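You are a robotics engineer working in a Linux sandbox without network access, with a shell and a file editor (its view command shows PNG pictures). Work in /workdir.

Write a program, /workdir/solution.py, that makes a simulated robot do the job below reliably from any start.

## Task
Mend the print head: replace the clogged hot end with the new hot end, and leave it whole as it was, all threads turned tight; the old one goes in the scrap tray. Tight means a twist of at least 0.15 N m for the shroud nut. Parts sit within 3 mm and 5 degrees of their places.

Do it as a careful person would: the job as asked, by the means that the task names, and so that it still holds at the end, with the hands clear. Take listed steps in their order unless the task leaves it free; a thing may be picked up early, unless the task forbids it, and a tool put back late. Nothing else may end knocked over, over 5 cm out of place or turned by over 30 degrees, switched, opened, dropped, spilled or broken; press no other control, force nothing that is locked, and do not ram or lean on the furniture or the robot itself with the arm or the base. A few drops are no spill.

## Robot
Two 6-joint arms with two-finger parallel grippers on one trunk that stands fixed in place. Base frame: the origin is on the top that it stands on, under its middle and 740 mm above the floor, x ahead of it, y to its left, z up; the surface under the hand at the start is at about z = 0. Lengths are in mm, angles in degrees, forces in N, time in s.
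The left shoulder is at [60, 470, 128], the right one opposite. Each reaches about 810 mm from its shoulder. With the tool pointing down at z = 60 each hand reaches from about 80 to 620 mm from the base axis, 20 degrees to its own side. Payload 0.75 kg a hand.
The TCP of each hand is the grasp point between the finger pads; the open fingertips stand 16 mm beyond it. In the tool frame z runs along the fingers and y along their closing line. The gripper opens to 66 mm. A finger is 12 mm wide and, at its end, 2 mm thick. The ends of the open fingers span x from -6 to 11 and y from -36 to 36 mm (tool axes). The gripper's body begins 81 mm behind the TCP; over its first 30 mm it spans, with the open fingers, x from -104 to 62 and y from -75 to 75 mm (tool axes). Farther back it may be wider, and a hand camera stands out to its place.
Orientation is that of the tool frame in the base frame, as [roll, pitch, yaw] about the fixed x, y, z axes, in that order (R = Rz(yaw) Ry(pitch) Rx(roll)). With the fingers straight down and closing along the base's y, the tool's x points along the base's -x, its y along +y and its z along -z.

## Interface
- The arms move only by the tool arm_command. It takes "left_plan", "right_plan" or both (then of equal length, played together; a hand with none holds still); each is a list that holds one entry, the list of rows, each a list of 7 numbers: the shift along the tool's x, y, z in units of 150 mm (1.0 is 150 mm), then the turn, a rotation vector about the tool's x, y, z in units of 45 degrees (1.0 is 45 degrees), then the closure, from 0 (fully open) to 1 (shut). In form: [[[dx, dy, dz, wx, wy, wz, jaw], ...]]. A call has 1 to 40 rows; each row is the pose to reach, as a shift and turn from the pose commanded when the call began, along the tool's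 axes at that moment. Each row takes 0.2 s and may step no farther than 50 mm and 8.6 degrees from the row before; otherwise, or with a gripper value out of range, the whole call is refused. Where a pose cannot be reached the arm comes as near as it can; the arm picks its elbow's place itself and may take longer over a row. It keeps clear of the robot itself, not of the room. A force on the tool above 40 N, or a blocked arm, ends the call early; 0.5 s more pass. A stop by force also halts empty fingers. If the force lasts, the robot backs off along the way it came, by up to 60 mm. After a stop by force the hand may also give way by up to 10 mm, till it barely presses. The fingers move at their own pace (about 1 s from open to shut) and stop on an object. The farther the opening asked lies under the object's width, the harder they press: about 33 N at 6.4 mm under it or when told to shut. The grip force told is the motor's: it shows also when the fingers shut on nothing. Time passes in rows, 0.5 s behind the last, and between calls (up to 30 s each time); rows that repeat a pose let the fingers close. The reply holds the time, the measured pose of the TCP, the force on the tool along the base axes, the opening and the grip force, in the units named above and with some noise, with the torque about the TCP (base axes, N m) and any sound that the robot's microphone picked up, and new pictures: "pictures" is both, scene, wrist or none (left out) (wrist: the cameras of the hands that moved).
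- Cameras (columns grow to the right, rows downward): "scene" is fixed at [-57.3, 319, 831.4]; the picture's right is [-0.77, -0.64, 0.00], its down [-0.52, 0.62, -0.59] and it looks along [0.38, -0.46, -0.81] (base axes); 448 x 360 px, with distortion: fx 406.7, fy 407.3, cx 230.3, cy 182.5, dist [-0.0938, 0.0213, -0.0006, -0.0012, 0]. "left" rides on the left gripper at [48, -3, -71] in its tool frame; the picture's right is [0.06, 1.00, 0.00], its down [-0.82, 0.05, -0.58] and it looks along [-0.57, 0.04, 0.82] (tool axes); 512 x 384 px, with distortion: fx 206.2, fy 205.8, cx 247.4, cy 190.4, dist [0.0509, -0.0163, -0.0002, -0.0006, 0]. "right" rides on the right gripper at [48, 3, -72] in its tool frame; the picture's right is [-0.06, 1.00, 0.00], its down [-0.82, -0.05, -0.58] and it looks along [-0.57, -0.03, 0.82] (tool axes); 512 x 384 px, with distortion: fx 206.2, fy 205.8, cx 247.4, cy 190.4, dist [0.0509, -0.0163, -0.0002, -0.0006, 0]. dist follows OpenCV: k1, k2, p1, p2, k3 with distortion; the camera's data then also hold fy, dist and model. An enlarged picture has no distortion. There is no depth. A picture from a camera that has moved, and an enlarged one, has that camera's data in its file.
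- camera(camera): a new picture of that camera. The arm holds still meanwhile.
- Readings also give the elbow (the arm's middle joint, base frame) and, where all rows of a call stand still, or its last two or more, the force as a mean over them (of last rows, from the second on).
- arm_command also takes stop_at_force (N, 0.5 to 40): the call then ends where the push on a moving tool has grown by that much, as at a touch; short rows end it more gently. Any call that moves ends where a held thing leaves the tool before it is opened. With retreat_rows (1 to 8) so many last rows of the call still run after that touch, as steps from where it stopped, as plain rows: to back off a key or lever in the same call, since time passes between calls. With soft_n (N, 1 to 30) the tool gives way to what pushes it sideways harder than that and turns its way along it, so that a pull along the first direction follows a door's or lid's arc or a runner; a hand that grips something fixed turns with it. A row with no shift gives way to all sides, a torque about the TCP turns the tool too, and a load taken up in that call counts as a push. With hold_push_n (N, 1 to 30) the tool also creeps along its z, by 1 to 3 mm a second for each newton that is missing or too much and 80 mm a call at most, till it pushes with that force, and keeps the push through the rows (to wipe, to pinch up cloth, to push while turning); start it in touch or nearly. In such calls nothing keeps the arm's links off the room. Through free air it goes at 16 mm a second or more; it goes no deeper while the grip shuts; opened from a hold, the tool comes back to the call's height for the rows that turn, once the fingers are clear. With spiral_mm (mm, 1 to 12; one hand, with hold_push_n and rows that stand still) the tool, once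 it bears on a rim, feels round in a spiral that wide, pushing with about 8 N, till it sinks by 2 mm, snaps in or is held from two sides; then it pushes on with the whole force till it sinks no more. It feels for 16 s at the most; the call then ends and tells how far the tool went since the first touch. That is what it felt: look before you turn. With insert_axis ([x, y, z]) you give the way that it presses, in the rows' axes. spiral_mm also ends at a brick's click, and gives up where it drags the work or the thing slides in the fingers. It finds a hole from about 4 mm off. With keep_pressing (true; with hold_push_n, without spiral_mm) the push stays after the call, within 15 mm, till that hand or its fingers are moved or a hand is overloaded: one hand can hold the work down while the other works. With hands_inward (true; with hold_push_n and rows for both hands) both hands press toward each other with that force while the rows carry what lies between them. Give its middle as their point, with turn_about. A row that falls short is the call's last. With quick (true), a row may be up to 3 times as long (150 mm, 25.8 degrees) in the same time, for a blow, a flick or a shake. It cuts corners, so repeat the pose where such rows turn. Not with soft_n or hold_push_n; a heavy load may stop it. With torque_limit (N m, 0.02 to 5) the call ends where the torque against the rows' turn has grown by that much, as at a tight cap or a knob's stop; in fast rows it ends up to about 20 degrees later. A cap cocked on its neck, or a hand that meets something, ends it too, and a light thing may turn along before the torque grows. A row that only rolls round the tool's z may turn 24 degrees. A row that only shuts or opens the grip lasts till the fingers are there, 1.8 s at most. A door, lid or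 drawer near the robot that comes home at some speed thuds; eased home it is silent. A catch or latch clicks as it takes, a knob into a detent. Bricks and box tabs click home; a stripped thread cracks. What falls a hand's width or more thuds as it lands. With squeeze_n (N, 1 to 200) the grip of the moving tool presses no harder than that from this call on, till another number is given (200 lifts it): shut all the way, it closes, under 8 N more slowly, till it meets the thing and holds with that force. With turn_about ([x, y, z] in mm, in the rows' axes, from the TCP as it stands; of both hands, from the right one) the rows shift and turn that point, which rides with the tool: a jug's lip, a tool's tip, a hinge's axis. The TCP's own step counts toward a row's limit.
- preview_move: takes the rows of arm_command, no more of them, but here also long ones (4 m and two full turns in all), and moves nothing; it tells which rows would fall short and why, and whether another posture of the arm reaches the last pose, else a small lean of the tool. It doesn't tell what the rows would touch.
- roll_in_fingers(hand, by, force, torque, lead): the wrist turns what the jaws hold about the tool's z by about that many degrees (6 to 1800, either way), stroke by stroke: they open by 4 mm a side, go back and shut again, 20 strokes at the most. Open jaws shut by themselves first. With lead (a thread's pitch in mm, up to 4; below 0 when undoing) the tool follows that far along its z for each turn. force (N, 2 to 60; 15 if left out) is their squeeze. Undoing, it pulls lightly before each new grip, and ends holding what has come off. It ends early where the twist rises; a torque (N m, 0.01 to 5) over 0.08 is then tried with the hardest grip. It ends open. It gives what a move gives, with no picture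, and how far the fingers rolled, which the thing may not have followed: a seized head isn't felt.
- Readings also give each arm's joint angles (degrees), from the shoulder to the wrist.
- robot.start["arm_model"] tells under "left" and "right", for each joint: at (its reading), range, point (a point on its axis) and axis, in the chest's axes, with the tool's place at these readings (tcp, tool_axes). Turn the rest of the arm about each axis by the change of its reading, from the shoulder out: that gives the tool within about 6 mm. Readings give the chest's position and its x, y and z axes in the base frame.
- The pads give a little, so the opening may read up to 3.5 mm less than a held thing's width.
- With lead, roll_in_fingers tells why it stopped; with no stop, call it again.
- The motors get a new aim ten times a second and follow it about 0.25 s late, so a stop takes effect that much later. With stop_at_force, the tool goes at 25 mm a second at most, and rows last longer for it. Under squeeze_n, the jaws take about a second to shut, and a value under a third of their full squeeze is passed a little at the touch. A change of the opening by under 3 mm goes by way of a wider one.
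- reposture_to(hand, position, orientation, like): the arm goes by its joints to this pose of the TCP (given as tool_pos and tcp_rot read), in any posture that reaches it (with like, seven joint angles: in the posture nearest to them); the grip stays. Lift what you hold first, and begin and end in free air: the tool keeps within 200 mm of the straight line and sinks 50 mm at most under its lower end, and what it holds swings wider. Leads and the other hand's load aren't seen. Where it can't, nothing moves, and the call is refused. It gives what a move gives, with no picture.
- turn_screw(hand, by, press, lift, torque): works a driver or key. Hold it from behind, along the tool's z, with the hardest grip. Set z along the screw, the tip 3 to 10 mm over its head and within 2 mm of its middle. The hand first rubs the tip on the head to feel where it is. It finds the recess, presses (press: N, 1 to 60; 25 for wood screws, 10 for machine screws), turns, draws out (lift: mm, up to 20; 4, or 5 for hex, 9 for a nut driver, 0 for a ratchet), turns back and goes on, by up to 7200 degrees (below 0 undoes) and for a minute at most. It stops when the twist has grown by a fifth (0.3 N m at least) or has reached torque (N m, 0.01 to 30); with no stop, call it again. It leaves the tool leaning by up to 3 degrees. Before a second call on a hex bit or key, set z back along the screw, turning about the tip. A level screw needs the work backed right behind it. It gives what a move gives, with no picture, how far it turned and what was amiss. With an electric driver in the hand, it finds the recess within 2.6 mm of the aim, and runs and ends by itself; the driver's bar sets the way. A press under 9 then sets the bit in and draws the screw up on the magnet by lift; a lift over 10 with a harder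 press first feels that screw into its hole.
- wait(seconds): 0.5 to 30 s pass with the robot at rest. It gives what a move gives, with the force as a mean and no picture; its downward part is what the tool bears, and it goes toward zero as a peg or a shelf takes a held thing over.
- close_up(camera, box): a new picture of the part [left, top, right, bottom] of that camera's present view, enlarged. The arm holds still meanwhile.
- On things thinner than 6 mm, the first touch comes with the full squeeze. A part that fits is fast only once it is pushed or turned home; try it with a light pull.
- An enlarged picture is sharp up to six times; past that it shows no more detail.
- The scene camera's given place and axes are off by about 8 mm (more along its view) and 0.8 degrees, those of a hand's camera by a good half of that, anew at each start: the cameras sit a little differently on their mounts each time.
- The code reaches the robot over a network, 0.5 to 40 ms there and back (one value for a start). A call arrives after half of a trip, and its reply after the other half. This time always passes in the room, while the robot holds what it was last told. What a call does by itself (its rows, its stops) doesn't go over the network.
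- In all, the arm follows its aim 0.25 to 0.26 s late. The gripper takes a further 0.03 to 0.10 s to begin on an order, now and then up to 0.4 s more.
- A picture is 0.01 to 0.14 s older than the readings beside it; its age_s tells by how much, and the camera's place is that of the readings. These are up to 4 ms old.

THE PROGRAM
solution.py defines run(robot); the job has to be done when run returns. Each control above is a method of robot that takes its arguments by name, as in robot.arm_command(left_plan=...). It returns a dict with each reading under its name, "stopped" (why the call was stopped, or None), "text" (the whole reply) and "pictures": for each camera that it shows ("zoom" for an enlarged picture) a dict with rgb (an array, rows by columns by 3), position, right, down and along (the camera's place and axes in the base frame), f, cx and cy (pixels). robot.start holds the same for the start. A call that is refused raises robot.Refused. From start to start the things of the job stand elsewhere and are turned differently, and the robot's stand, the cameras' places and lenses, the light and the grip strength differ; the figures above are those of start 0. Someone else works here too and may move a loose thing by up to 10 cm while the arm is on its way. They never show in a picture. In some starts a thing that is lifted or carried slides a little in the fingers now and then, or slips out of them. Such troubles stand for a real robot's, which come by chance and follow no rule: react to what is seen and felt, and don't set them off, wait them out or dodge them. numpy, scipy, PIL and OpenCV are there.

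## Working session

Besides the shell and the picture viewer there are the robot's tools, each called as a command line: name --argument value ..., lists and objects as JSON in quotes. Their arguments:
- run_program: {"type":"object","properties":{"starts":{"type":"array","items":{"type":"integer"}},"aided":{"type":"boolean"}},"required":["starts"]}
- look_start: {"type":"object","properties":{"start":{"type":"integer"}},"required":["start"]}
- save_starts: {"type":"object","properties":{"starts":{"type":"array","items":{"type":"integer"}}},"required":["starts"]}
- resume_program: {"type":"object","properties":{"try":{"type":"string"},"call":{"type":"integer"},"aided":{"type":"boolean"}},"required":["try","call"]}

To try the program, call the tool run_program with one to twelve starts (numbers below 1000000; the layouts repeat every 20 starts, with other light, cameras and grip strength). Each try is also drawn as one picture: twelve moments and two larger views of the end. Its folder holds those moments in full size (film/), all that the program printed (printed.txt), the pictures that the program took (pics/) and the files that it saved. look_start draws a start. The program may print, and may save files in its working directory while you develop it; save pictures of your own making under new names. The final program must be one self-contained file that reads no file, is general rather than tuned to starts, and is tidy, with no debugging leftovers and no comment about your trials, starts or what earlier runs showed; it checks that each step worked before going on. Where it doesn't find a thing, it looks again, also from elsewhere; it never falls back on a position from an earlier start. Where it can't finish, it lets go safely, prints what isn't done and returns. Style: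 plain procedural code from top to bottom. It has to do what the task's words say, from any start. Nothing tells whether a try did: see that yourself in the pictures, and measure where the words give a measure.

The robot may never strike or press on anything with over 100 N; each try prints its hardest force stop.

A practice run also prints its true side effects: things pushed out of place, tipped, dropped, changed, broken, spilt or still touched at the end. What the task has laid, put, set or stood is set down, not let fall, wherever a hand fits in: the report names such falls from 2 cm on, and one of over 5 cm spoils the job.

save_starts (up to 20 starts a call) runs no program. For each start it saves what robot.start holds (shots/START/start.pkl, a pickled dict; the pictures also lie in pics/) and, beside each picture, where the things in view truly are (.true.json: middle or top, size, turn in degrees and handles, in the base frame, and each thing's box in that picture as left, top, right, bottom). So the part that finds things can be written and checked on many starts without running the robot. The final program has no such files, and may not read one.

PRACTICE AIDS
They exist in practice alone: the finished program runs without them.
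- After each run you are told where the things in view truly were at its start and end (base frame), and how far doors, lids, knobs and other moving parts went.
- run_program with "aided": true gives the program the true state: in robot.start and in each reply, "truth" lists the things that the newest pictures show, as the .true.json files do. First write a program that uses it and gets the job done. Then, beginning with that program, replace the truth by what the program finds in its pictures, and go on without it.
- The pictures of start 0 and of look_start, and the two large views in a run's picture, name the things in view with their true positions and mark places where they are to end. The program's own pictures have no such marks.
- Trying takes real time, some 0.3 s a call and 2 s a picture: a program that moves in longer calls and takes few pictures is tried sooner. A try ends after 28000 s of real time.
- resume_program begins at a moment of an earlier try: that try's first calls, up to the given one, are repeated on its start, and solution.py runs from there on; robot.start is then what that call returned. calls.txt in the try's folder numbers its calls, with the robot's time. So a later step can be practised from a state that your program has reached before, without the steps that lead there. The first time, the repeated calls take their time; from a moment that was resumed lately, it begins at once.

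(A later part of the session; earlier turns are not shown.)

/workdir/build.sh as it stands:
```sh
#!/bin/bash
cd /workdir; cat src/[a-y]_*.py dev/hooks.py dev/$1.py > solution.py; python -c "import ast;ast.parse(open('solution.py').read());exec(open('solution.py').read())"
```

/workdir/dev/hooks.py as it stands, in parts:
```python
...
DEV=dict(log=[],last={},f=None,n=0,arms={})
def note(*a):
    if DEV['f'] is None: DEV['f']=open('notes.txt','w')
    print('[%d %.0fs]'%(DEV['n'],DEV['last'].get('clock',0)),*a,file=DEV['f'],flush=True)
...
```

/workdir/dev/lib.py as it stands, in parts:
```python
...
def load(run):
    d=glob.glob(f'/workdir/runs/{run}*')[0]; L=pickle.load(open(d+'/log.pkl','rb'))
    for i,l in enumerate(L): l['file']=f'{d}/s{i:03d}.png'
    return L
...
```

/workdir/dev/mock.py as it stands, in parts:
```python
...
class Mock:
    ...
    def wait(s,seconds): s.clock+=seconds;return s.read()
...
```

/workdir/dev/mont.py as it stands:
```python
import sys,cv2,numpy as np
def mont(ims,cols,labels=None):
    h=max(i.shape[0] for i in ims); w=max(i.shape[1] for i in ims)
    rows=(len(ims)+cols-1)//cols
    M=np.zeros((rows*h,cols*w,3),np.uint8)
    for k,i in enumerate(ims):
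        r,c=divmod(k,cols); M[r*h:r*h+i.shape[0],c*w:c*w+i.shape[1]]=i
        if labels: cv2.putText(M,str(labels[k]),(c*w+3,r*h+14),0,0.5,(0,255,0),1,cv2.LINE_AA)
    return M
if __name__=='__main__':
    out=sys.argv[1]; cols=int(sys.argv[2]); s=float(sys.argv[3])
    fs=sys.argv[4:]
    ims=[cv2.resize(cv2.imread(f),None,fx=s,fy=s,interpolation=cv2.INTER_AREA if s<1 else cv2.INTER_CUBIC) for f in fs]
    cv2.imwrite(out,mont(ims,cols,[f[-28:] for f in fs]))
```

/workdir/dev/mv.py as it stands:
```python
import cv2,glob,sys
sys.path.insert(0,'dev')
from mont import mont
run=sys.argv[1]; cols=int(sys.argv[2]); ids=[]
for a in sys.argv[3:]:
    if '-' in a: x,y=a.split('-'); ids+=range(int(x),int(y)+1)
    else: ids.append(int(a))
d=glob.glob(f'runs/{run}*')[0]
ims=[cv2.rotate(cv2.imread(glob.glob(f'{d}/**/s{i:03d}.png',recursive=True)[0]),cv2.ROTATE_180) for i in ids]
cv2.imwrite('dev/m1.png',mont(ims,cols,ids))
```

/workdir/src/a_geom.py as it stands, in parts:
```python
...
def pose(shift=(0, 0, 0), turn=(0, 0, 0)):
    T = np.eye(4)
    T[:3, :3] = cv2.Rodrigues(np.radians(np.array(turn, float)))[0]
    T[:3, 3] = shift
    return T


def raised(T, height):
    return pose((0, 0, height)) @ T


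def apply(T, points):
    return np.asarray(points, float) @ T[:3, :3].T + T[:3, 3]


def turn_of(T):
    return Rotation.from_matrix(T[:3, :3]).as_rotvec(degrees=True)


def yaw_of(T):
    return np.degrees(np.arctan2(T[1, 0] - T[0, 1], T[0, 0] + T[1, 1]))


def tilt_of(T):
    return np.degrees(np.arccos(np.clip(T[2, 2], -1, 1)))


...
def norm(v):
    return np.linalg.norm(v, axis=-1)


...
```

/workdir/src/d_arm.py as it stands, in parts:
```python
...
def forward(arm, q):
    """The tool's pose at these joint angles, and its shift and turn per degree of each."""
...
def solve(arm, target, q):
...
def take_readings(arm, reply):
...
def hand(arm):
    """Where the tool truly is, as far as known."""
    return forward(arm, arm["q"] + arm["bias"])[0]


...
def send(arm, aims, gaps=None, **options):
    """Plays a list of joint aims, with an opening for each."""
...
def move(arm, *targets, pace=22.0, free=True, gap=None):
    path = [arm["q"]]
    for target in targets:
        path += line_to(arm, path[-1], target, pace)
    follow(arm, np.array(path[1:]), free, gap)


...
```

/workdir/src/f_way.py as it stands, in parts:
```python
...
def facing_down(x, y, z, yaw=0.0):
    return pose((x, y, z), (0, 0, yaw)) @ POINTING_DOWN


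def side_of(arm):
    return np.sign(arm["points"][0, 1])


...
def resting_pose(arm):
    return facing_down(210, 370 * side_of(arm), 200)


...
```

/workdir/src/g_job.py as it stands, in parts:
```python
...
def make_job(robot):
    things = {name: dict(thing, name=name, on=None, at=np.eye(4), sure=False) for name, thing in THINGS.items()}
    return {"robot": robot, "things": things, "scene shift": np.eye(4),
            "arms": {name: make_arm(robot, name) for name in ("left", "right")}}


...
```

```bash
cd /workdir && cat runs/014_start0/notes.txt | cut -c1-170 | grep -B22 -A14 '!! mount' | head -84
```

```text
[269 538s] measure #70 new hot end(table) 0.97 o0.90 -> [-0.7  0.2  0.1] [ 0.1 -0.1 -0. ]
[271 540s] move l [174.  -65.8  47.6] [ -0.2  -0.  131.8] err [ 1.1  0.  -0.3] 
[273 543s] settle err [ 0.6  0.4 -1.2] [ 0.1 -0.1  0.2]
[274 545s] move l [173.6 -65.3  23.5] [ -0.   -0.4 131.8] err [ 0.7  0.5 -0.5] 
[276 548s] settle err [ 0.6 -0.  -0.5] [ 0.1 -0.   0.1]
[278 551s] move l [174.9 -64.5  32.9] [ -0.   -0.7 131.7] err [ 0.8  1.5 -5.6] F[0.7, -2.4, -1.4] T[0.04, -0.01, 0.01] op 21.3 ff 19.1
[278 551s] pick_up === left new hot end on left [ 1.5  0.8 23.5] [-180.    -0.2   -0.1]
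[279 555s] move l [280.7  67.8  83.8] [ -0.3   0.2 179. ] err [1.  0.2 1.3] 
[280 555s] measure #71 new hot end(left) 0.89 o0.92 -> [0.1 0.9 0.1] [-0.3  0.2  0.4]
[281 555s] measure #72 head(table) 0.87 -> [-0.8  0.4 -1.9] [-0.3 -0.1  0.2]
[282 557s] move l [279.3  68.   70.4] [ -0.4  -0.4 178.6] err [-0.2  1.2  0. ] 
[287 564s] settle err [-0.4  0.1  0.5] [-0.3  0.1 -0.2]
[288 564s] measure #73 new hot end(left) 0.91 o0.92 -> [-0.1  0.  -0.1] [ 0.1  0.3 -0.1]
[289 564s] measure #74 head(table) 0.86 -> [0.2 0.2 0.1] [-0.1  0.1 -0.1]
[290 566s] move l [279.7  66.7  68.8] [ -0.9  -0.  178.4] err [ 0.1 -0.1  0.3] 
[290 566s] settle err [ 0.1 -0.2  0.3] [-0.1 -0.1 -0.1]
[291 566s] measure #75 new hot end(left) 0.91 o0.92 -> [-0.1 -0.  -0.2] [ 0.1  0.6 -0. ]
[292 566s] measure #76 head(table) 0.86 -> [ 0.2 -0.8 -0.2] [-0.1 -0.1  0. ]
[293 568s] move l [280.1  67.5  51.1] [ -1.9   0.  178.5] err [0.7 0.7 0.5] 
[298 574s] move l [280.3  67.5  50.6] [ -1.9   0.2 178.8] err [0.9 0.7 0. ] 
[298 574s] settle err [0.9 0.6 0. ] [-0.1 -0.   0.2]
[299 577s] move l [280.7  67.2  44.8] [ -2.5   0.8 178.5] err [ 0.4 -0.3  7.2] F[-2.2, 3.4, 6.8] T[0.16, -0.1, -0.03] op 21.3 ff 19.3
[299 577s] !! mount the new hot end doesn't go in
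[300 580s] move l [281.   67.4 113.9] [ -2.4   0.7 178.6] err [ 0.3  0.2 -1.1] F[2.0, -2.9, 0.9] T[0.1, 0.13, 0.02] op 21.3 ff 18.8
[301 582s] move l [279.3  67.8  83.3] [ -1.9  -0.  178.7] err [-0.3  1.   0.7] 
[302 582s] measure #77 new hot end(left) 0.86 o0.92 -> [-0.1 -0.   0.8] [ 0.5 -3.5 -0.2]
[303 582s] measure #78 head(table) 0.87 -> [-0.3  0.7 -0.3] [0.1 0.  0. ]
[304 584s] move l [280.   66.   70.2] [  3.3   1.1 178.7] err [-0.3 -0.9 -0. ] 
[309 591s] settle err [0.2 0.2 0.5] [ 0.  -0.2  0.1]
[310 591s] measure #79 new hot end(left) 0.86 o0.92 -> [-0.  -0.   0.1] [ 0.   0.1 -0. ]
[311 591s] measure #80 head(table) 0.85 -> [-0.1  0.1  0.4] [ 0.  0. -0.]
[312 592s] move l [281.5  67.4  67.1] [  3.3   0.7 178.8] err [ 1.2  0.4 -1.1] 
[316 598s] settle err [ 0.1  0.2 -1.3] [0.  0.3 0.1]
[317 598s] measure #81 new hot end(left) 0.85 0.85 0.85 0.85 o0.92 -> [0. 0. 0.] [-0.  0.  0.]
[318 598s] measure #82 head(table) 0.86 -> [ 0.  -0.3 -0.1] [ 0.   0.1 -0.1]
[319 600s] move l [281.7  67.4  50.5] [  3.2   0.7 178.6] err [1.6 0.4 0.3] 
[324 607s] settle err [-0.2 -0.1  0.5] [-0.2  0.4 -0. ]
--
[434 761s] mount === left shroud on head [-0.2  0.2  0.1] [-0.2 -1.3  0.2]
[434 761s] CHECKPOINT left nut head
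[436 771s] move l [215.6 239.1  70.3] [-0.4  0.2 -3.8] err [-1.4 -0.7 -0.2] 
[437 771s] measure #111 left nut(table) 0.35 0.87 o0.87 -> [-1.9  1.2 -3.3] [ 0.2 -0.7 -0.1]
[438 774s] move l [213.8 240.8  39.5] [-0.1  0.2 -4.3] err [-0.6 -0.2 -0.5] 
[439 774s] measure #112 left nut(table) 0.89 o0.85 -> [-0.6 -0.1  0.6] [-0.2 -0.3 -0.1]
[439 774s] settle err [ 0.1 -0.2 -1.1] [ 0.1  0.5 -0.1]
[440 776s] move l [213.4 239.6  21.7] [-0.3 -0.  -4.3] err [-0.2 -1.4  1.2] 
[441 777s] settle err [ 0.4 -0.3  0.9] [ 0.1 -0.2  0. ]
[443 780s] move l [213.4 239.2  38.7] [-0.5 -0.2 -4.1] err [ 0.2 -1.4  2. ] F[1.2, -1.2, -0.6] T[0.07, 0.08, 0.02] op 21.0 ff 19.3
[443 780s] pick_up === left left nut on left [ 0.4  0.4 21.7] [ -0.4 180.    0.2]
[444 784s] move l [308.   97.7 108.8] [ 0.3 -0.  -3.9] err [-1.4  2.9 -0.5] 
[445 784s] measure #113 left nut(left) 0.85 o0.87 -> [ 0.1 -0.4  0.7] [ 0.4 -0.2  0.3]
[446 784s] measure #114 head(table) 0.88 -> [-1.   2.6  2.5] [ 0.3  0.7 -0.2]
[447 786s] move l [308.6  95.7  94.5] [-0.3  0.5 -4.2] err [-0.8  0.4 -2. ] 
[448 788s] move l [310.1  95.6  97.2] [-0.2  0.3 -4.3] err [0.7 0.3 0.7] 
[452 793s] settle err [0.1 0.6 1.1] [0.  0.2 0. ]
[453 793s] measure #115 left nut(left) 0.86 o0.86 -> [-0. -0. -0.] [-0.   0.   0.2]
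[454 793s] measure #116 head(table) 0.87 -> [-0.2  0.3 -0. ] [ 0.  -0.2 -0.1]
[455 795s] move l [310.1  96.9  93.7] [ 0.1  0.3 -4.4] err [ 0.7  1.6 -0.8] 
[460 801s] settle err [ 0.5 -0.2 -0.9] [-0.3  0.1 -0. ]
[461 804s] move l [314.2  95.   84.7] [-1.2 -0.3 -4.1] err [ 4.3 -0.2  7.7] F[-0.4, 3.0, 3.8] T[-0.17, -0.05, -0.02] op 21.0 ff 18.2
[461 804s] !! mount the left nut doesn't go in
[462 806s] move l [314.7  95.  113.9] [-1.2 -0.4 -3.7] err [ 0.5 -0.  -1.1] F[1.9, -2.8, -0.5] T[-0.03, -0.01, 0.05] op 21.0 ff 18.3
[463 808s] move l [310.7  97.  111. ] [-0.3  0.2 -3.4] err [1.3 1.7 2.5] 
[464 808s] measure #117 left nut(left) 0.22 0.2 0.2 0.22 o0.65 -> NONE
[464 808s] !! mount the left nut isn't in the fingers as it was
[465 810s] move l [310.3  95.7 110.1] [-0.6  0.2 -3. ] err [0.9 0.4 1.6] 
[466 810s] measure #118 left nut(left) 0.21 0.21 0.17 0.22 o0.69 -> NONE
[466 810s] !! mount the left nut isn't in the fingers as it was
[467 813s] move l [311.1  96.5 109.3] [-0.2 -0.  -3. ] err [1.7 1.2 0.8] 
[468 813s] measure #119 left nut(left) 0.2 0.18 0.2 0.21 o0.68 -> NONE
[468 813s] !! mount the left nut isn't in the fingers as it was
[469 814s] move l [310.9  96.5 113.4] [-0.1  0.2 -3. ] err [-0.2 -0.  -1.6] F[2.8, -4.8, -0.1] T[0.16, 0.05, 0.03] op 21.0 ff 18.5
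[470 817s] move l [310.1  95.5 110.6] [-0.4  0.2 -2.8] err [0.7 0.2 2.1] 
[471 817s] measure #120 left nut(left) 0.21 0.21 0.19 0.21 o0.70 -> NONE
[471 817s] !! mount the left nut isn't in the fingers as it was
[472 819s] move l [309.8  95.5 108.9] [-0.2 -0.1 -2.4] err [0.4 0.2 0.4] 
[473 819s] measure #121 left nut(left) 0.2 0.21 0.19 0.21 o0.64 -> NONE
[473 819s] !! mount the left nut isn't in the fingers as it was
[473 819s] Traceback (most recent call last):
  File "solution.py", line 1158, in run
    try: fn(Spy(robot))
         ~~^^^^^^^^^^^^
  File "solution.py", line 1212, in run
    ck(job,n+' '+g);persist(job,bring,T[n],g)
```

```bash
cd /workdir && cat runs/014_start0/notes.txt | cut -c1-170 | grep -B12 -A2 'STOP' | head -20; python dev/mv.py 014_start0 3 75 76 77 115 116 117 && python -c "
import cv2;i=cv2.imread('dev/m1.png');cv2.imwrite('dev/m1.png',cv2.resize(i,None,fx=.75,fy=.75,interpolation=cv2.INTER_AREA))"
```

```text
[104 237s] roll -315 q6 -157.1 [308.6  96.9  82. ] [  0.5   0.2 147.4] F[0.1, -1.4, -1.4] T[0.06, 0.06, 0.06] op 33.0 ff 0.0
[105 238s] move l [308.4  96.2  80.3] [  0.1  -0.2 147.8] err [ 0.1  0.5 -0.1] 
[105 238s] settle err [ 0.   0.6 -0.1] [0.1 0.  0.4]
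[106 242s] roll 314 q6 157.0 [308.4  96.1  81. ] [ -0.    0.  101.1] F[-1.7, 3.2, 0.3] T[-0.03, 0.04, -0.04] op 20.7 ff 17.1
[107 244s] move l [308.4  96.3  82.1] [  0.3  -0.1 101.3] err [ 0.   0.2 -5.4] F[3.5, -6.0, -5.4] T[0.17, -0.01, 0.02] op 20.7 ff 17.8
[108 248s] roll -314 q6 -157.2 [307.9  97.9  82.8] [  0.6  -0.7 147. ] F[-0.5, 0.2, -2.6] T[0.01, -0.03, 0.02] op 32.7 ff 0.0
[109 250s] move l [308.7  96.3  79.3] [  0.1  -0.3 147.3] err [ 0.4  0.6 -1.2] 
[109 250s] settle err [ 0.4  0.7 -1.2] [ 0.2 -0.   0.3]
[110 254s] roll 315 q6 157.1 [308.8  95.7  79.7] [  0.1  -0.1 101.2] F[0.5, -2.0, 0.5] T[0.07, 0.05, 0.01] op 20.7 ff 18.8
[111 256s] move l [308.9  95.6  85.2] [  0.2  -0.1 101.4] err [ 0.  -0.1 -1. ] F[0.1, 0.5, -2.4] T[-0.12, -0.01, 0.03] op 20.7 ff 18.7
[112 257s] move l [309.4  95.2  98.6] [  0.1  -0.2 101.4] err [ 0.6 -0.4 -0.6] F[0.3, -1.1, -0.8] T[-0.05, 0.0, -0.01] op 20.7 ff 19.1
[112 257s] pick_up === left left nut on left [ 0.4 -0.1 19.7] [170.4 -58.   -0.3]
[115 273s] STOP arm_command stopped in row 9 (left hand): the held thing left the tool; the commanded pose is now the measured one | clock: 272.6; left_tool_pos: [160.5, 
[115 273s] !! move the left arm stopped: stopped in row 9 (left hand): the held thing left the tool; the commanded pose is now the measured one
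[115 273s] !! lay_aside the left arm stopped: stopped in row 9 (left hand): the held thing left the tool; the commanded pose is now the measured one
```

View /workdir/dev/m1.png

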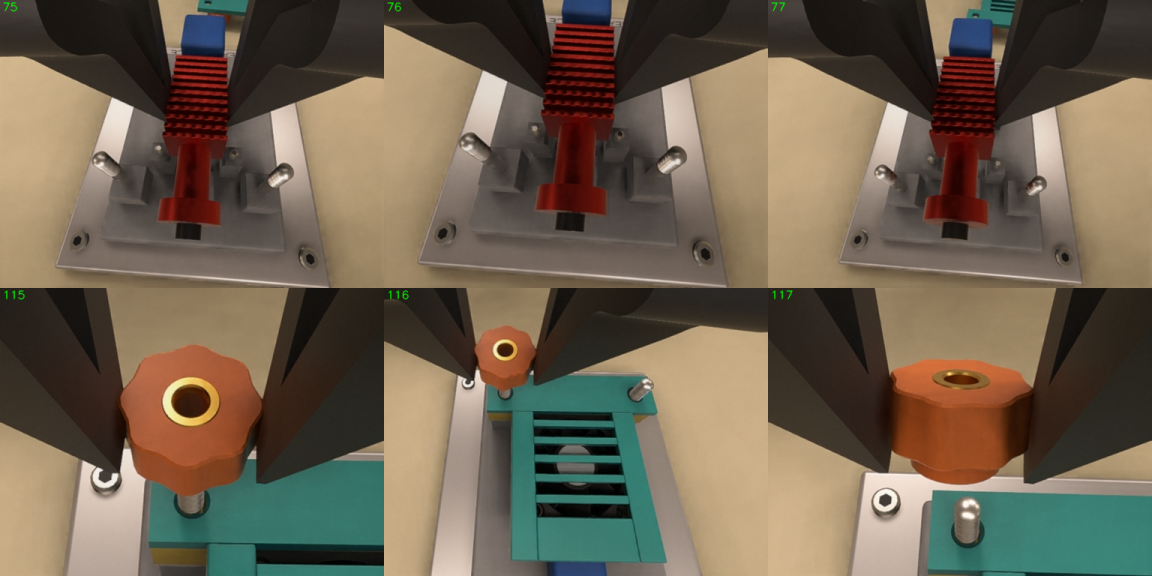

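```bash
cd /workdir/dev && cat > t18.py <<'EOF'
from lib import *
HEAD={0:(307,60),5:(207,60),12:(357,10),18:(257,10)}
def sightings(run,n):
    out=[]
    for i,l in enumerate(load(run)):
        if l['cam']=='scene' or 'meas' not in l: continue
        m=l['meas'][-1]
        if m['seen'] is None: continue
        a=l['job']['arms'][l['cam']];th=l['job']['things'][m['name']]
        if th['on'] not in ('table',None): continue
        a=dict(a);H=hand(a);take_readings(a,l['state'])
        out.append(dict(i=i,arm=a,name=m['name'],rel=inv(H)@m['seen'],truth=l['truth'],held=[k for k,t in l['job']['things'].items() if t['on']==l['cam']]))
    return out
if __name__=='__main__':
  for n in (0,12):
    for side in('left','right'):
        print(n,side)
        for s in [s for s in sightings(f'014_start{n}',n) if s['name']=='head' and s['arm']['name']==side][:22]:
            a=s['arm'];H=pose((*HEAD[n],0))@inv(s['rel'])
            print('%3d'%s['i'],a['q'].round(0),solve(a,H,a['q'])-a['q'])
EOF
python t18.py
```

```text
0 left
  5 [57. 24. 67.  0. 89. 56.] [ 0.79 -0.25  0.5  -0.59 -1.76  2.03]
  7 [63. 10. 92.  0. 80. 63.] [ 1.11 -0.22  0.39 -0.75 -1.79  2.57]
 18 [60. 31. 65.  1. 86. 81.] [ 0.77 -0.49  0.88 -0.64 -2.15  2.12]
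 20 [ 60.  32.  68.   1.  82. 103.] [ 0.82 -0.86  1.49 -0.78 -2.7   2.2 ]
 24 [56. 21. 80.  1. 81. 77.] [ 0.87 -0.44  0.67 -0.67 -1.96  2.15]
 26 [ 56.  23.  84.   1.  75. 100.] [ 0.95 -0.71  1.09 -0.93 -2.38  2.37]
 33 [  61.   24.   80.    1.   78. -120.] [ 1.18 -0.25  0.41 -1.38 -1.73  2.61]
 35 [  61.   25.   83.    1.   73. -120.] [ 1.11 -0.27  0.44 -1.37 -1.75  2.58]
 39 [  62.   22.   82.    0.   77. -119.] [ 1.11 -0.13  0.24 -1.31 -1.55  2.5 ]
 41 [  61.   25.   84.    2.   73. -121.] [ 1.12 -0.12  0.28 -1.36 -1.61  2.55]
 45 [ 58.  27.  76.   1.  79. -34.] [ 0.76  0.04  0.02 -0.67 -1.23  2.04]
 47 [ 58.  29.  78.   1.  75. -33.] [ 0.75 -0.    0.09 -0.64 -1.27  2.02]
 51 [  61.   24.   83.    1.   74. -120.] [ 1.04 -0.09  0.2  -1.17 -1.5   2.4 ]
 53 [  61.   26.   85.    1.   71. -121.] [ 1.03 -0.17  0.37 -1.17 -1.68  2.46]
 72 [  61.   25.   83.    1.   74. -120.] [ 0.93 -0.06  0.16 -1.03 -1.48  2.2 ]
 74 [  61.   25.   85.    1.   71. -121.] [ 1.03  0.01  0.05 -1.17 -1.36  2.45]
 76 [  61.   25.   85.    1.   71. -120.] [ 1.   -0.07  0.13 -1.18 -1.22  2.38]
 78 [  61.   24.   84.   -0.   72. -120.] [ 0.98 -0.    0.   -1.13 -1.27  2.32]
 80 [  60.   26.   84.    3.   72. -122.] [ 0.98 -0.06  0.14 -1.1  -1.5   2.34]
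 82 [  60.   26.   84.    4.   72. -122.] [ 0.98 -0.17  0.29 -1.14 -1.6   2.41]
 83 [  60.   26.   83.    4.   73. -123.] [ 1.1  -0.17  0.32 -1.34 -1.64  2.58]
 88 [ 58.  27.  75.   2.  80. -34.] [ 0.88 -0.13  0.3  -0.81 -1.47  1.99]
0 right
  9 [70. 34. 54. -0. 91. 70.] [-0.24  0.48 -0.45 -1.07  1.4  -1.55]
12 left
  5 [ 68.   2.  75.  -0. 102.  68.] [ 3.13 -0.11  0.14 -3.69 -2.22  2.82]
  7 [ 54.  45.  32.   4. 106.  55.] [ 2.35 -1.48  3.01 -3.58 -3.53  1.91]
  9 [59. 24. 70.  4. 88. 59.] [ 2.66 -0.24  0.46 -3.73 -2.32  2.28]
 26 [53. 36. 56.  4. 90. 75.] [ 2.42 -0.53  1.03 -3.64 -2.54  1.92]
 28 [53. 37. 60.  4. 85. 98.] [ 2.42 -0.93  1.81 -3.73 -3.31  1.87]
 32 [  57.   39.   53.    4.   90. -122.] [ 2.63 -0.53  1.07 -4.14 -2.62  2.16]
 34 [  57.   40.   58.    3.   84. -122.] [ 2.56 -0.36  0.84 -4.05 -2.5   2.13]
 38 [  58.   38.   55.    4.   89. -122.] [ 2.53 -0.27  0.7  -3.96 -2.33  2.07]
 40 [  58.   40.   59.    4.   84. -122.] [ 2.54 -0.3   0.74 -4.01 -2.46  2.14]
 44 [ 55.  44.  44.   4.  94. -35.] [ 2.27 -0.55  1.27 -3.52 -2.51  1.77]
 46 [ 55.  46.  47.   4.  89. -34.] [ 2.38 -0.09  0.44 -3.69 -1.97  1.79]
 70 [ 55.  43.  46.   3.  93. -34.] [ 2.34 -0.14  0.52 -3.65 -1.92  1.76]
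 72 [ 56.  43.  49.   2.  90. -34.] [ 2.36 -0.    0.2  -3.75 -1.6   1.79]
 73 [ 55.  44.  50.   2.  88. -34.] [ 2.4  -0.13  0.51 -3.76 -2.06  1.86]
 78 [  58.   39.   59.    4.   85. -122.] [ 2.6  -0.01  0.28 -4.09 -2.12  2.21]
 80 [  58.   38.   61.    4.   83. -122.] [ 2.59 -0.06  0.34 -4.03 -2.16  2.16]
 82 [  58.   39.   61.    4.   82. -122.] [ 2.58 -0.06  0.4  -3.98 -2.25  2.15]
 83 [  58.   38.   59.    3.   85. -122.] [ 2.7   0.05  0.11 -4.24 -1.9   2.29]
 88 [  57.   39.   56.    3.   87. -122.] [ 2.49  0.12  0.03 -3.87 -1.82  1.98]
 90 [  57.   39.   58.    3.   84. -122.] [ 2.6  -0.09  0.35 -4.05 -2.06  2.17]
 91 [  57.   40.   56.    4.   86. -122.] [ 2.64 -0.33  0.75 -4.18 -2.41  2.1 ]
 96 [53. 36. 58.  4. 87. 16.] [ 2.33 -0.82  1.64 -3.52 -2.99  1.78]
12 right
 11 [62. 27. 66. -0. 87. 62.] [-1.42 -0.03 -0.19  2.13  1.53 -1.3 ]
 20 [58. 41. 47. -3. 90. 36.] [-1.25  0.27 -0.84  2.08  1.97 -1.22]
 22 [58. 41. 53. -2. 85. 13.] [-1.17  0.22 -0.78  1.89  1.93 -1.1 ]
 50 [  62.   43.   49.   -2.   86. -118.] [-1.1   0.35 -1.03  1.6   2.25 -0.94]
 52 [  62.   44.   54.   -2.   81. -118.] [-1.07  0.37 -1.04  1.6   2.28 -0.88]
 60 [  62.   44.   50.   -2.   85. -118.] [-1.13  0.32 -0.93  1.7   2.14 -0.95]
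 62 [  62.   44.   53.   -2.   82. -118.] [-1.12  0.31 -0.9   1.67  2.18 -0.99]
 64 [  62.   44.   53.   -2.   82. -118.] [-1.11  0.24 -0.8   1.67  2.1  -0.98]
 65 [  62.   43.   52.   -2.   82. -118.] [-1.07  0.42 -1.14  1.53  2.34 -0.78]
104 [ 58.  41.  52.  -2.  86. -17.] [-1.1   0.42 -1.25  1.77  2.4  -0.91]
106 [ 58.  41.  53.  -2.  85. -17.] [-1.14  0.41 -1.14  1.83  2.31 -1.  ]
107 [ 58.  41.  51.  -2.  87. -16.] [-0.97  1.13 -2.49  1.5   3.4  -0.98]
```

```bash
cd /workdir/dev && cat > t19.py <<'EOF'
from t18 import *
from scipy.optimize import least_squares
CEN={'tray':('scrap tray',(0,0,12)),'new hot end':('new hot',(-4,0,11)),'left nut':('nut',(0,0,7)),'right nut':('nut',(0,0,7)),'shroud':('fan shroud',(-2,0,8.5)),'fan':('cooling',(0,0,5)),'clamp':('clamp',(0,0,8))}
for n in (0,5,12,18):
    S=sightings(f'014_start{n}',n)
    sv=[s for s in S if s['name']=='head' and s['i']<12]
    def biases(p): return [solve(s['arm'],pose((p[0],p[1],0),(0,0,p[2]))@inv(s['rel']),s['arm']['q'])-s['arm']['q'] for s in sv]
    for use in ([1,1,1,.5,.5,.5],):
        r=least_squares(lambda p:np.ravel(np.array(biases(p))[-2:]*use),(*HEAD[n],0),diff_step=None,x_scale=[5,5,1],jac=lambda p:np.array([(np.ravel(np.array(biases(p+d))[-2:]*use)-np.ravel(np.array(biases(p-d))[-2:]*use))/2 for d in np.eye(3)]).T)
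        print(n,'min-norm head err',r.x-(*HEAD[n],0))
    for lab,hp in (('true',(*HEAD[n],0)),('minnorm',r.x)):
      Hd=pose((hp[0],hp[1],0),(0,0,hp[2]));b={};E=[]
      for s in S:
        a=s['arm']
        if s['name']=='head': b[a['name']]=solve(a,Hd@inv(s['rel']),a['q'])-a['q'];continue
        if s['name'] not in CEN or a['name'] not in b: continue
        T=pose((*HEAD[n],0))@inv(Hd)@forward(a,a['q']+b[a['name']])[0]@s['rel'];c=apply(T,CEN[s['name']][1])
        t=[np.array(t['centre']) for t in s['truth'] if CEN[s['name']][0] in t['name'] and 'centre' in t]
        if not t: continue
        t=min(t,key=lambda t:norm(t-c));E.append(c-t)
        if lab=='true' and n in(0,): print('  ',s['i'],a['name'][0],s['name'],t,(c-t).round(1),round(tilt_of(T),1))
      print('  ',lab,'rms',np.sqrt(np.mean(np.square(E),0)),'max',np.abs(E).max(0))
EOF
python t19.py
```

```text
0 min-norm head err [ 1.72 -3.55 -2.09]
   13 r tray [ 252. -220.   12.] [0.1 0.1 0.2] 0.3
   17 r new hot end [399. -24.  11.] [ 1.2 -1.4 -1.1] 1.3
   23 l right nut [284. 170.   7.] [-0.3  1.6  0.1] 0.2
   29 l left nut [284. 170.   7.] [0.7 2.4 2.4] 1.5
   32 l left nut [215. 230.   7.] [0.3 0.  1.2] 0.2
   38 l shroud [136.  89.   9.] [0.8 2.6 0.4] 1.4
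   44 l fan [325. 218.   5.] [ 1.6 -0.7 -0.7] 0.1
   50 l clamp [159. 186.   8.] [ 1.8  2.1 -0.3] 0.3
   59 r tray [ 252. -220.   12.] [-0.7  0.8 -0.5] 0.9
   62 r new hot end [399. -24.  11.] [ 0.3 -2.  -1.5] 0.4
   63 r new hot end [399. -24.  11.] [-0.5 -2.3 -1.9] 0.1
   65 r new hot end [169. -71.  11.] [-1.4  3.1 -0.5] 0.2
   68 l new hot end [169. -71.  11.] [-1.2  1.7  0.4] 0.3
   69 l new hot end [169. -71.  11.] [-1.4  1.8  0.4] 0.3
   70 l new hot end [169. -71.  11.] [-1.6  2.   0.4] 0.3
   85 l clamp [159. 186.   8.] [ 2.8  2.1 -0.3] 0.3
   86 l clamp [159. 186.   8.] [ 2.5  1.5 -1. ] 0.4
   93 l fan [325. 218.   5.] [ 0.8 -0.1 -0.5] 0.3
   94 l fan [325. 218.   5.] [ 0.6 -0.4 -0.6] 0.3
   103 l shroud [136.  89.   9.] [0.2 3.  0.1] 1.8
   104 l shroud [136.  89.   9.] [-0.5  3.2  0.3] 1.9
   111 l left nut [215. 230.   7.] [ 0.9  3.7 -1.1] 0.7
   112 l left nut [215. 230.   7.] [-0.4  3.5 -0.8] 1.0
   true rms [1.2  2.12 0.93] max [2.82 3.71 2.43]
   minnorm rms [3.3  2.39 1.08] max [7.81 4.93 3.14]
5 min-norm head err [-8.72  5.98  1.64]
   true rms [8.08 6.28 3.81] max [22.82 16.18  6.89]
   minnorm rms [6.38 7.   3.28] max [18.9  20.81  6.46]
12 min-norm head err [ 2.53 -2.12 -2.33]
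   true rms [1.21 3.49 1.07] max [2.72 6.35 2.08]
   minnorm rms [4.17 2.09 0.83] max [9.45 4.01 1.68]
18 min-norm head err [-6.91  3.25  3.95]
   true rms [1.98 2.7  2.47] max [2.91 4.32 3.9 ]
   minnorm rms [4.96 7.05 2.67] max [ 5.31 10.68  4.19]
```

```bash
cd /workdir/dev && cat > t20.py <<'EOF'
from t18 import *
for n in (0,5,12,18):
    S=sightings(f'014_start{n}',n);L=load(f'014_start{n}')
    print(n,'scene yaw %.1f'%yaw_of(L[12]['job']['things']['head']['from afar']),L[12]['job']['things']['head']['from afar'][:2,3]-HEAD[n])
    for side in ('left','right'):
        ss=[s for s in S if s['name']=='head' and s['arm']['name']==side]
        E=np.array([(pose((*HEAD[n],0))@inv(s['rel']))[:3,3]-forward(s['arm'],s['arm']['q'])[0][:3,3] for s in ss])
        a=ss[-1]['arm'];b=solve(a,pose((*HEAD[n],0))@inv(ss[-1]['rel']),a['q'])-a['q'];sg=side_of(a)
        far=[forward(a,solve(a,facing_down(x,y*sg,z),a['q'])+b)[0][:3,3]-(x,y*sg,z) for x,y,z in((200,200,150),(300,250,20),(100,100,20))]
        print('  ',side,'first',E[0].round(1),'mean',E.mean(0).round(1),'sd',E.std(0).round(1),'far',*np.round(far,1))
EOF
python t20.py
```

```text
0 scene yaw 0.1 [16.77 11.28]
   left first [-1.5 -6.  -0.4] mean [-2.2 -5.5 -0.4] sd [0.6 0.4 0.3] far [-1.7 -2.5 -2.6] [-2.1 -3.1 -0.4] [-4.3 -1.5  0.1]
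   right first [ 4.4 -5.  -1.9] mean [ 4.4 -5.  -1.9] sd [0. 0. 0.] far [ 3.2 -4.4 -0.2] [ 0.9 -4.9 -0.9] [ 4.2 -3.2 -1.2]
5 scene yaw -0.4 [9.88 7.38]
   left first [ 1.9 11.3  2. ] mean [ 3.3 13.   0.8] sd [0.6 0.6 0.4] far [-4.2  9.7  1.6] [-4.9  9.7  1.2] [ 4.2 10.8  1.2]
   right first [-11.8   8.4   5.4] mean [-11.3   9.    5.2] sd [0.4 0.4 0.2] far [-8.8  6.6 -1.6] [-4.9  7.4  1.7] [-9.2  3.   2.8]Traceback (most recent call last):
  File "/workdir/dev/t20.py", line 4, in <module>
    print(n,'scene yaw %.1f'%yaw_of(L[12]['job']['things']['head']['from afar']),L[12]['job']['things']['head']['from afar'][:2,3]-HEAD[n])
                                    ~~~~~~~~~~~~~~~~~~~~~~~~~~~~~~^^^^^^^^^^^^^
KeyError: 'from afar'
```

```bash
cd /workdir/dev && head -20 ../runs/014_start12/notes.txt | cut -c1-150; cat > t21.py <<'EOF'
from t18 import *
from scipy.optimize import least_squares
for n in (0,5,12,18):
    S=sightings(f'014_start{n}',n)
    sv=[s for s in S if s['name']=='head' and s['i']<12][-3:]
    for sig in ([1.5,.4,.8,2,2,2],[1,1,1,2,2,2],[1]*6):
        def res(p):
            Hd=pose((p[0],p[1],0),(0,0,p[2]));b=dict(left=p[3:9],right=p[9:]);r=[p[3:]/np.tile(sig,2)]
            for s in sv:
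                e=inv(Hd)@forward(s['arm'],s['arm']['q']+b[s['arm']['name']])[0]@s['rel'];r+=[e[:3,3]/.5,turn_of(e)/.3]
            return np.concatenate(r)
        r=least_squares(res,np.r_[HEAD[n],np.zeros(13)])
        print(n,'head err',r.x[:3]-(*HEAD[n],0),r.x[3:].round(1),round(r.cost,1))
EOF
python t21.py
```

```text
[2 4s] move l [209.8 370.4 201.1] [-1.1 -0.8 -0. ] err [-0.2  0.4  1.1] 
[3 4s] calibrate_camera True 1.0 [ 42.6   1.5 -67.9] [-28.2 -26.5  83.6]
[5 8s] move r [ 208.5 -371.1  200.2] [ 0.5 -0.8  0.2] err [-1.5 -1.1  0.2] 
[6 8s] calibrate_camera True 0.94 [ 45.2   3.9 -69.1] [-26.8 -28.5  90. ]
[7 10s] move l [209.  369.9 199.8] [-0.9 -0.2 -0. ] err [-1.  -0.1 -0.2] 
[8 12s] move r [ 209.4 -370.8  199. ] [ 0.5 -0.1 -0.1] err [-0.6 -0.8 -1. ] 
[11 18s] move l [197.5 132.8 291.2] [-0.3 -0.2 -0. ] err [-2.5  2.8  1.2] 
[13 18s] measure #5 head(None) o0.29 o0.61 0.77 0.77 0.28 0.25 0.27 0.36 0.3 0.29 o0.79 -> [  8.   -2.3 -11.7] [ 0.9  4.1 -0.4]
[14 26s] move l [359.4  18.9 173.8] [-0.2  0.  -0.1] err [-1.1  0.6  3.8] 
[16 26s] measure #7 head(table) o0.67 0.79 0.79 0.3 0.17 0.17 0.35 0.17 0.19 -> [0.9 0.3 6.5] [-0.2 -0.2  0.2]
[16 26s] find head [359.7  12.8   0. ] [ 0.   0.  -0.2] bias [array([ 1.94, -1.83,  3.66, -3.58, -3.82,  1.25]), array([0., 0., 0., 0., 0., 0.])]
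[17 32s] move l [290.3  62.7 149.2] [ 0.   0.1 -0.3] err [ 0.6 -0.4 -0.8] 
[19 32s] measure #9 head(table) o0.75 0.77 0.77 0.28 0.19 0.16 0.35 0.2 0.22 -> [ 1.8 -0.5 -3.7] [ 0.   0.2 -0. ]
[20 40s] move l [210.2 369.1 201.5] [-0.9 -0.5 -0.3] err [ 0.2 -0.9  1.5] 
[21 44s] move r [290.2 -37.6 152.6] [-0.  -0.3 -0.1] err [ 0.5 -0.7  2.6] 
[23 44s] measure #11 head(table) o0.76 0.82 0.82 0.29 0.24 0.27 0.36 0.28 0.22 -> [-0.3 -1.1  0.6] [ 0.1 -2.5  0.4]
[24 50s] move l [209.7 369.7 201.1] [-1.1 -0.4 -0.3] err [-0.3 -0.3  1.1] 
[25 55s] move r [ 210.7 -368.2  202.9] [ 0.7 -0.5 -0.1] err [0.7 1.8 2.9] 
[27 55s] measure #13 tray(None) o0.90 0.66 0.65 o0.93 -> [ 15.    0.5 -11.4] [-0.7  0.4 -1.1]
[28 58s] move r [ 339.8 -303.   171.1] [ 0.3 -0.1  0.2] err [-3.3 -1.   1.1] 
0 head err [-0.33 -1.97 -0.87] [ 1.   0.   0.  -0.6 -1.6  1.5 -0.2  0.1  0.2 -1.   1.1 -0.6] 1.6
0 head err [ 0.48 -1.61 -0.77] [ 0.9  0.   0.  -0.6 -1.6  1.4 -0.3  0.2  0.1 -1.1  1.1 -0.8] 1.8
0 head err [-0.49 -1.77 -1.05] [ 0.9  0.   0.  -0.6 -1.6  1.2 -0.2  0.   0.3 -1.   1.  -0.4] 4.5
5 head err [-2.31  2.95  0.92] [-2.1 -0.4  0.3  3.1  3.5 -3.2  0.7 -0.6 -0.2  2.6 -2.7 -2.3] 11.5
5 head err [-6.32  1.85  0.47] [-1.5 -0.6  0.6  3.1  3.3 -3.1  1.2 -1.   0.5  2.7 -3.1 -1.5] 10.4
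5 head err [-8.97  1.44  0.37] [-0.9 -0.8  0.8  3.   3.2 -2.6  1.6 -0.8  0.2  2.5 -2.7 -0.9] 26.9
12 head err [ 3.4  -2.16 -1.38] [ 2.2  0.4 -0.5 -3.6 -1.9  0.4 -1.6 -0.1 -0.1  2.1  1.4 -0.1] 5.9
12 head err [ 4.02 -2.07 -1.25] [ 2.1  0.5 -0.7 -3.6 -1.8  0.4 -1.6 -0.  -0.2  2.   1.4 -0.2] 7.3
12 head err [ 3.78 -2.04 -1.26] [ 2.   0.5 -0.8 -3.5 -1.7  0.4 -1.5 -0.1  0.1  1.9  1.2 -0.1] 15.2
18 head err [-2.48 -0.92  1.06] [-1.4 -0.  -0.5  2.7  2.8 -5.4  1.3  0.   0.1 -3.2 -0.7 -0.1] 8.8
18 head err [-2.31 -1.12  1.15] [-1.4  0.  -0.6  2.7  2.8 -5.3  1.2  0.   0.2 -3.2 -0.7 -0.3] 9.6
18 head err [-4.91 -2.07  1.67] [-0.9  0.  -0.5  2.6  2.7 -4.2  1.3 -0.2  0.4 -3.  -0.6 -0.7] 27.3
```

```bash
cd /workdir && cat > dev/x7.py <<'EOF'
@guarded
def run(robot):
    job=make_job(robot);arm=job['arms']['left']
    move(job['arms']['right'],resting_pose(job['arms']['right']),pace=34)
    T0=facing_down(300,150,190)
    def rep(tag,want): note(tag,'lead',(arm['aim']-arm['q'])[:5],'err',hand(arm)[:3,3]-want[:3,3],DEV['last']['left_wrist_force'])
    for variant in ('plain','plain+wait','relax'):
        move(arm,raised(T0,30));move(arm,raised(T0,20))
        lead=arm['sag']+arm['drag']*np.sign(solve(arm,T0,arm['q'])-arm['q'])*[0,1,1,0,1,0]
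        for k in range(9):
            want=raised(T0,-4*k-(k>0)*60);q=solve(arm,want,arm['q']);q0=arm['q'];n=2 if k>1 else 8
            aims=[q0+(q-q0)*s+lead for s in np.arange(1,n+1)/n]
            if variant=='relax':
                send(arm,[q0+lead*.9]+aims+[aims[-1],q+arm['sag']]);a=arm['aim'];arm['aim']=aims[-1];rep(variant,want);arm['aim']=a
            else: send(arm,aims);rep(variant,want)
            if k==1: lead=aims[-1]-arm['q']
            if variant=='plain+wait' and k%2: take_readings(arm,robot.wait(seconds=2));rep('   waited',want)
    for k in range(8):
        want=raised(T0,-80+4*(k%2));q=solve(arm,want,arm['q']);q0=arm['q']
        lead=arm['sag']+arm['drag']*np.sign(q-q0)*[0,1,1,0,1,0]
        send(arm,[q0+lead,q+lead]);rep('updown',want)
EOF
./build.sh x7
```

```text
(no output)
```

run_program --starts '[0]' --aided true

```text
start 0: the program ran to its end; ended at 68 s after 46 calls; force stops 0; side effects: none; picture: runs/015_start0/film.png
truly, at the start (base frame, mm): new hot end middle [399.0, -24.0, 11.0], turned 178.0 degrees; neck clamp middle [307.0, 60.0, 43.0], turned -90.0 degrees; cooling fan middle [279.0, 60.0, 46.0], turned -90.0 degrees; fan shroud middle [282.0, 60.0, 46.0], turned -90.0 degrees; shroud nut middle [307.0, 89.0, 62.0], turned -90.0 degrees; shroud nut middle [307.0, 31.0, 62.0], turned -90.0 degrees; clogged hot end middle [275.0, 60.0, 29.0], turned -90.0 degrees; scrap top [252.0, -220.0, 4.0], turned -117.0 degrees; scrap tray middle [252.0, -220.0, 12.0], turned -117.0 degrees; leaflet middle [566.0, 5.0, 133.0], turned -94.0 degrees
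truly, at the end (base frame, mm): new hot end middle [399.0, -24.0, 11.0], turned 178.0 degrees; neck clamp middle [307.0, 60.0, 43.0], turned -90.0 degrees; cooling fan middle [279.0, 60.0, 46.0], turned -90.0 degrees; fan shroud middle [282.0, 60.0, 46.0], turned -90.0 degrees; shroud nut middle [307.0, 89.0, 62.0], turned -90.0 degrees; shroud nut middle [307.0, 31.0, 62.0], turned -90.0 degrees; clogged hot end middle [275.0, 60.0, 29.0], turned -90.0 degrees; scrap top [252.0, -220.0, 4.0], turned -117.0 degrees; scrap tray middle [252.0, -220.0, 12.0], turned -117.0 degrees; leaflet middle [566.0, 5.0, 133.0], turned -94.0 degrees
```

```bash
cd /workdir && cut -c1-150 runs/015_start0/notes.txt
```

```text
[1 3s] move r [ 209.4 -371.1  199.1] [ 0.7 -0.7  0. ] err [-0.6 -1.1 -0.9] 
[2 5s] move l [299.  150.4 222.3] [-0.2 -0.1 -0. ] err [-1.   0.4  2.3] 
[3 6s] move l [298.7 150.8 209.4] [-0.1  0.  -0. ] err [-1.3  0.8 -0.6] 
[4 8s] plain lead [-0.11  0.73  0.05  0.02  0.12] err [-0.7 -0.1 -0.5] [-0.1, -0.9, 1.5]
[5 10s] plain lead [-0.15  0.65  0.16  0.02  0.1 ] err [-0.7 -0.5 -0.5] [0.6, -0.7, 2.3]
[6 11s] plain lead [-0.27  0.5   0.2  -0.    0.06] err [-0.7 -0.6 -0.8] [-0.2, 1.2, 0.9]
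[7 12s] plain lead [-0.2   0.52  0.48  0.06 -0.31] err [-0.1 -0.3  0.7] [0.7, -0.6, 2.2]
[8 13s] plain lead [-0.14  0.57  0.38 -0.02 -0.33] err [-0.3  0.2  0.6] [0.0, -1.2, 1.9]
[9 14s] plain lead [-0.14  0.61  0.43  0.04 -0.5 ] err [-0.3  0.6  1.1] [-0.5, -0.1, 2.0]
[10 15s] plain lead [-0.14  0.43  0.49 -0.02 -0.29] err [ 0.1 -0.3  0.1] [-0.6, -1.1, 1.5]
[11 16s] plain lead [-0.1   0.54  0.3  -0.02 -0.23] err [-0.1  0.4  0. ] [0.6, -0.9, 2.8]
[12 17s] plain lead [-0.17  0.53  0.38  0.06 -0.23] err [ 0.  -0.   0.3] [0.0, -1.5, 2.3]
[13 19s] move l [299.7 150.1 219.9] [-0.1 -0.   0.1] err [-0.3  0.1 -0.1] 
[14 21s] move l [299.6 150.5 209.5] [ 0.  -0.   0.1] err [-0.4  0.5 -0.5] 
[15 23s] plain+wait lead [-0.06  0.63  0.29  0.08 -0.12] err [-0.  -0.1  0.4] [0.0, -0.9, 2.2]
[16 25s] plain+wait lead [-0.1   0.66  0.1   0.08  0.03] err [-0.4  0.  -0.3] [0.4, 0.0, 2.2]
[17 27s]    waited lead [-0.07  0.67 -0.01 -0.    0.08] err [-0.7  0.3 -0.8] [1.0, -1.0, 3.0]
[18 28s] plain+wait lead [-0.17  0.87 -0.03  0.1   0.1 ] err [-0.6  0.1  0.8] [0.4, -0.7, 2.5]
[19 29s] plain+wait lead [-0.16  0.87  0.13  0.1  -0.06] err [-0.4 -0.1  1.6] [1.4, -0.5, 2.9]
[20 32s]    waited lead [-0.16  0.76  0.12  0.08 -0.09] err [-0.5  0.   0.8] [0.2, -0.2, 3.0]
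[21 33s] plain+wait lead [-0.16  0.76  0.12  0.08 -0.09] err [-0.5 -0.   0.8] [-0.1, 0.3, 3.1]
[22 34s] plain+wait lead [-0.17  0.54  0.38  0.08 -0.12] err [ 0.1 -1.   0.5] [-0.3, -0.9, 2.0]
[23 36s]    waited lead [-0.13  0.58  0.15  0.08  0.06] err [-0.  -0.4 -0.3] [1.6, -0.2, 2.1]
[24 37s] plain+wait lead [-0.15  0.7   0.19  0.11  0.05] err [ 0.1 -0.6  0.7] [0.4, -0.3, 1.9]
[25 38s] plain+wait lead [-0.17  0.69  0.27  0.11 -0.02] err [ 0.1 -0.8  1. ] [1.4, -2.0, 2.4]
[26 40s]    waited lead [-0.11  0.63  0.22  0.08 -0.06] err [ 0.1 -0.3  0.4] [-1.3, -1.0, 1.6]
[27 41s] plain+wait lead [-0.13  0.7   0.17  0.11  0.07] err [ 0.2 -0.5  0.6] [0.5, -0.6, 2.0]
[28 44s] move l [299.5 151.  220.7] [-0.2 -0.2 -0.1] err [-0.5  1.   0.7] 
[29 45s] move l [300.  150.  210.5] [-0.  -0.   0.2] err [0.  0.  0.5] 
[30 48s] relax lead [-0.01  0.64  0.23 -0.   -0.1 ] err [-0.  0.  0.] [1.2, -0.9, 0.3]
[31 50s] relax lead [-0.03  0.73  0.21 -0.   -0.17] err [-0.3  0.2  0.5] [0.7, -0.1, -0.2]
[32 52s] relax lead [-0.07  0.79  0.2   0.04 -0.44] err [-0.7  0.7  0.4] [-1.8, 1.8, -2.6]
[33 54s] relax lead [-0.09  0.64  0.35  0.08 -0.16] err [ 0.3 -0.7  0.1] [0.8, -0.6, 0.0]
[34 55s] relax lead [-0.04  0.61  0.26 -0.02 -0.24] err [-0.1 -0.1 -0.6] [1.0, -0.5, -0.7]
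[35 56s] relax lead [-0.11  0.56  0.2   0.06 -0.08] err [-0.1 -0.4 -1.2] [0.8, -0.7, -1.6]
[36 58s] relax lead [-0.08  0.55  0.33  0.06 -0.18] err [ 0.2 -0.5 -0.7] [1.2, -3.0, 0.0]
[37 60s] relax lead [-0.09  0.6   0.27  0.09 -0.04] err [ 0.3 -0.7 -0.6] [0.9, -0.6, -1.1]
[38 61s] relax lead [-0.09  0.71  0.15  0.04 -0.31] err [-0.7  0.5 -0.4] [-1.0, -0.5, -2.0]
[39 62s] updown lead [-0.07 -0.7  -0.95  0.08  0.46] err [-0.5  0.5  0.2] [0.3, -0.3, -3.4]
[40 63s] updown lead [-0.   -0.72 -0.72  0.    0.18] err [-0.2  0.4  1.2] [0.3, 0.2, -2.7]
[41 64s] updown lead [-0.08  0.74  0.13  0.08 -0.04] err [-0.3  0.1  0.2] [0.6, -1.4, 2.2]
[42 65s] updown lead [-0.03 -0.61 -0.95  0.04  0.59] err [-0.1  0.2  0.8] [-0.4, -0.2, -3.6]
[43 66s] updown lead [-0.07  0.82 -0.12  0.13  0.41] err [ 0.   0.  -0.5] [0.2, 0.1, 2.6]
[44 67s] updown lead [-0.07 -0.53 -0.88  0.13  0.5 ] err [-0.1  0.1  1.7] [-0.6, -0.2, -3.9]
[45 68s] updown lead [-0.09  0.6   0.27  0.13 -0.26] err [-0.3  0.2 -0.1] [0.6, -1.0, 2.3]
[46 68s] updown lead [-0.04 -0.77 -0.62  0.15  0.12] err [0.1 0.3 1.3] [-0.2, 0.0, -2.8]
```

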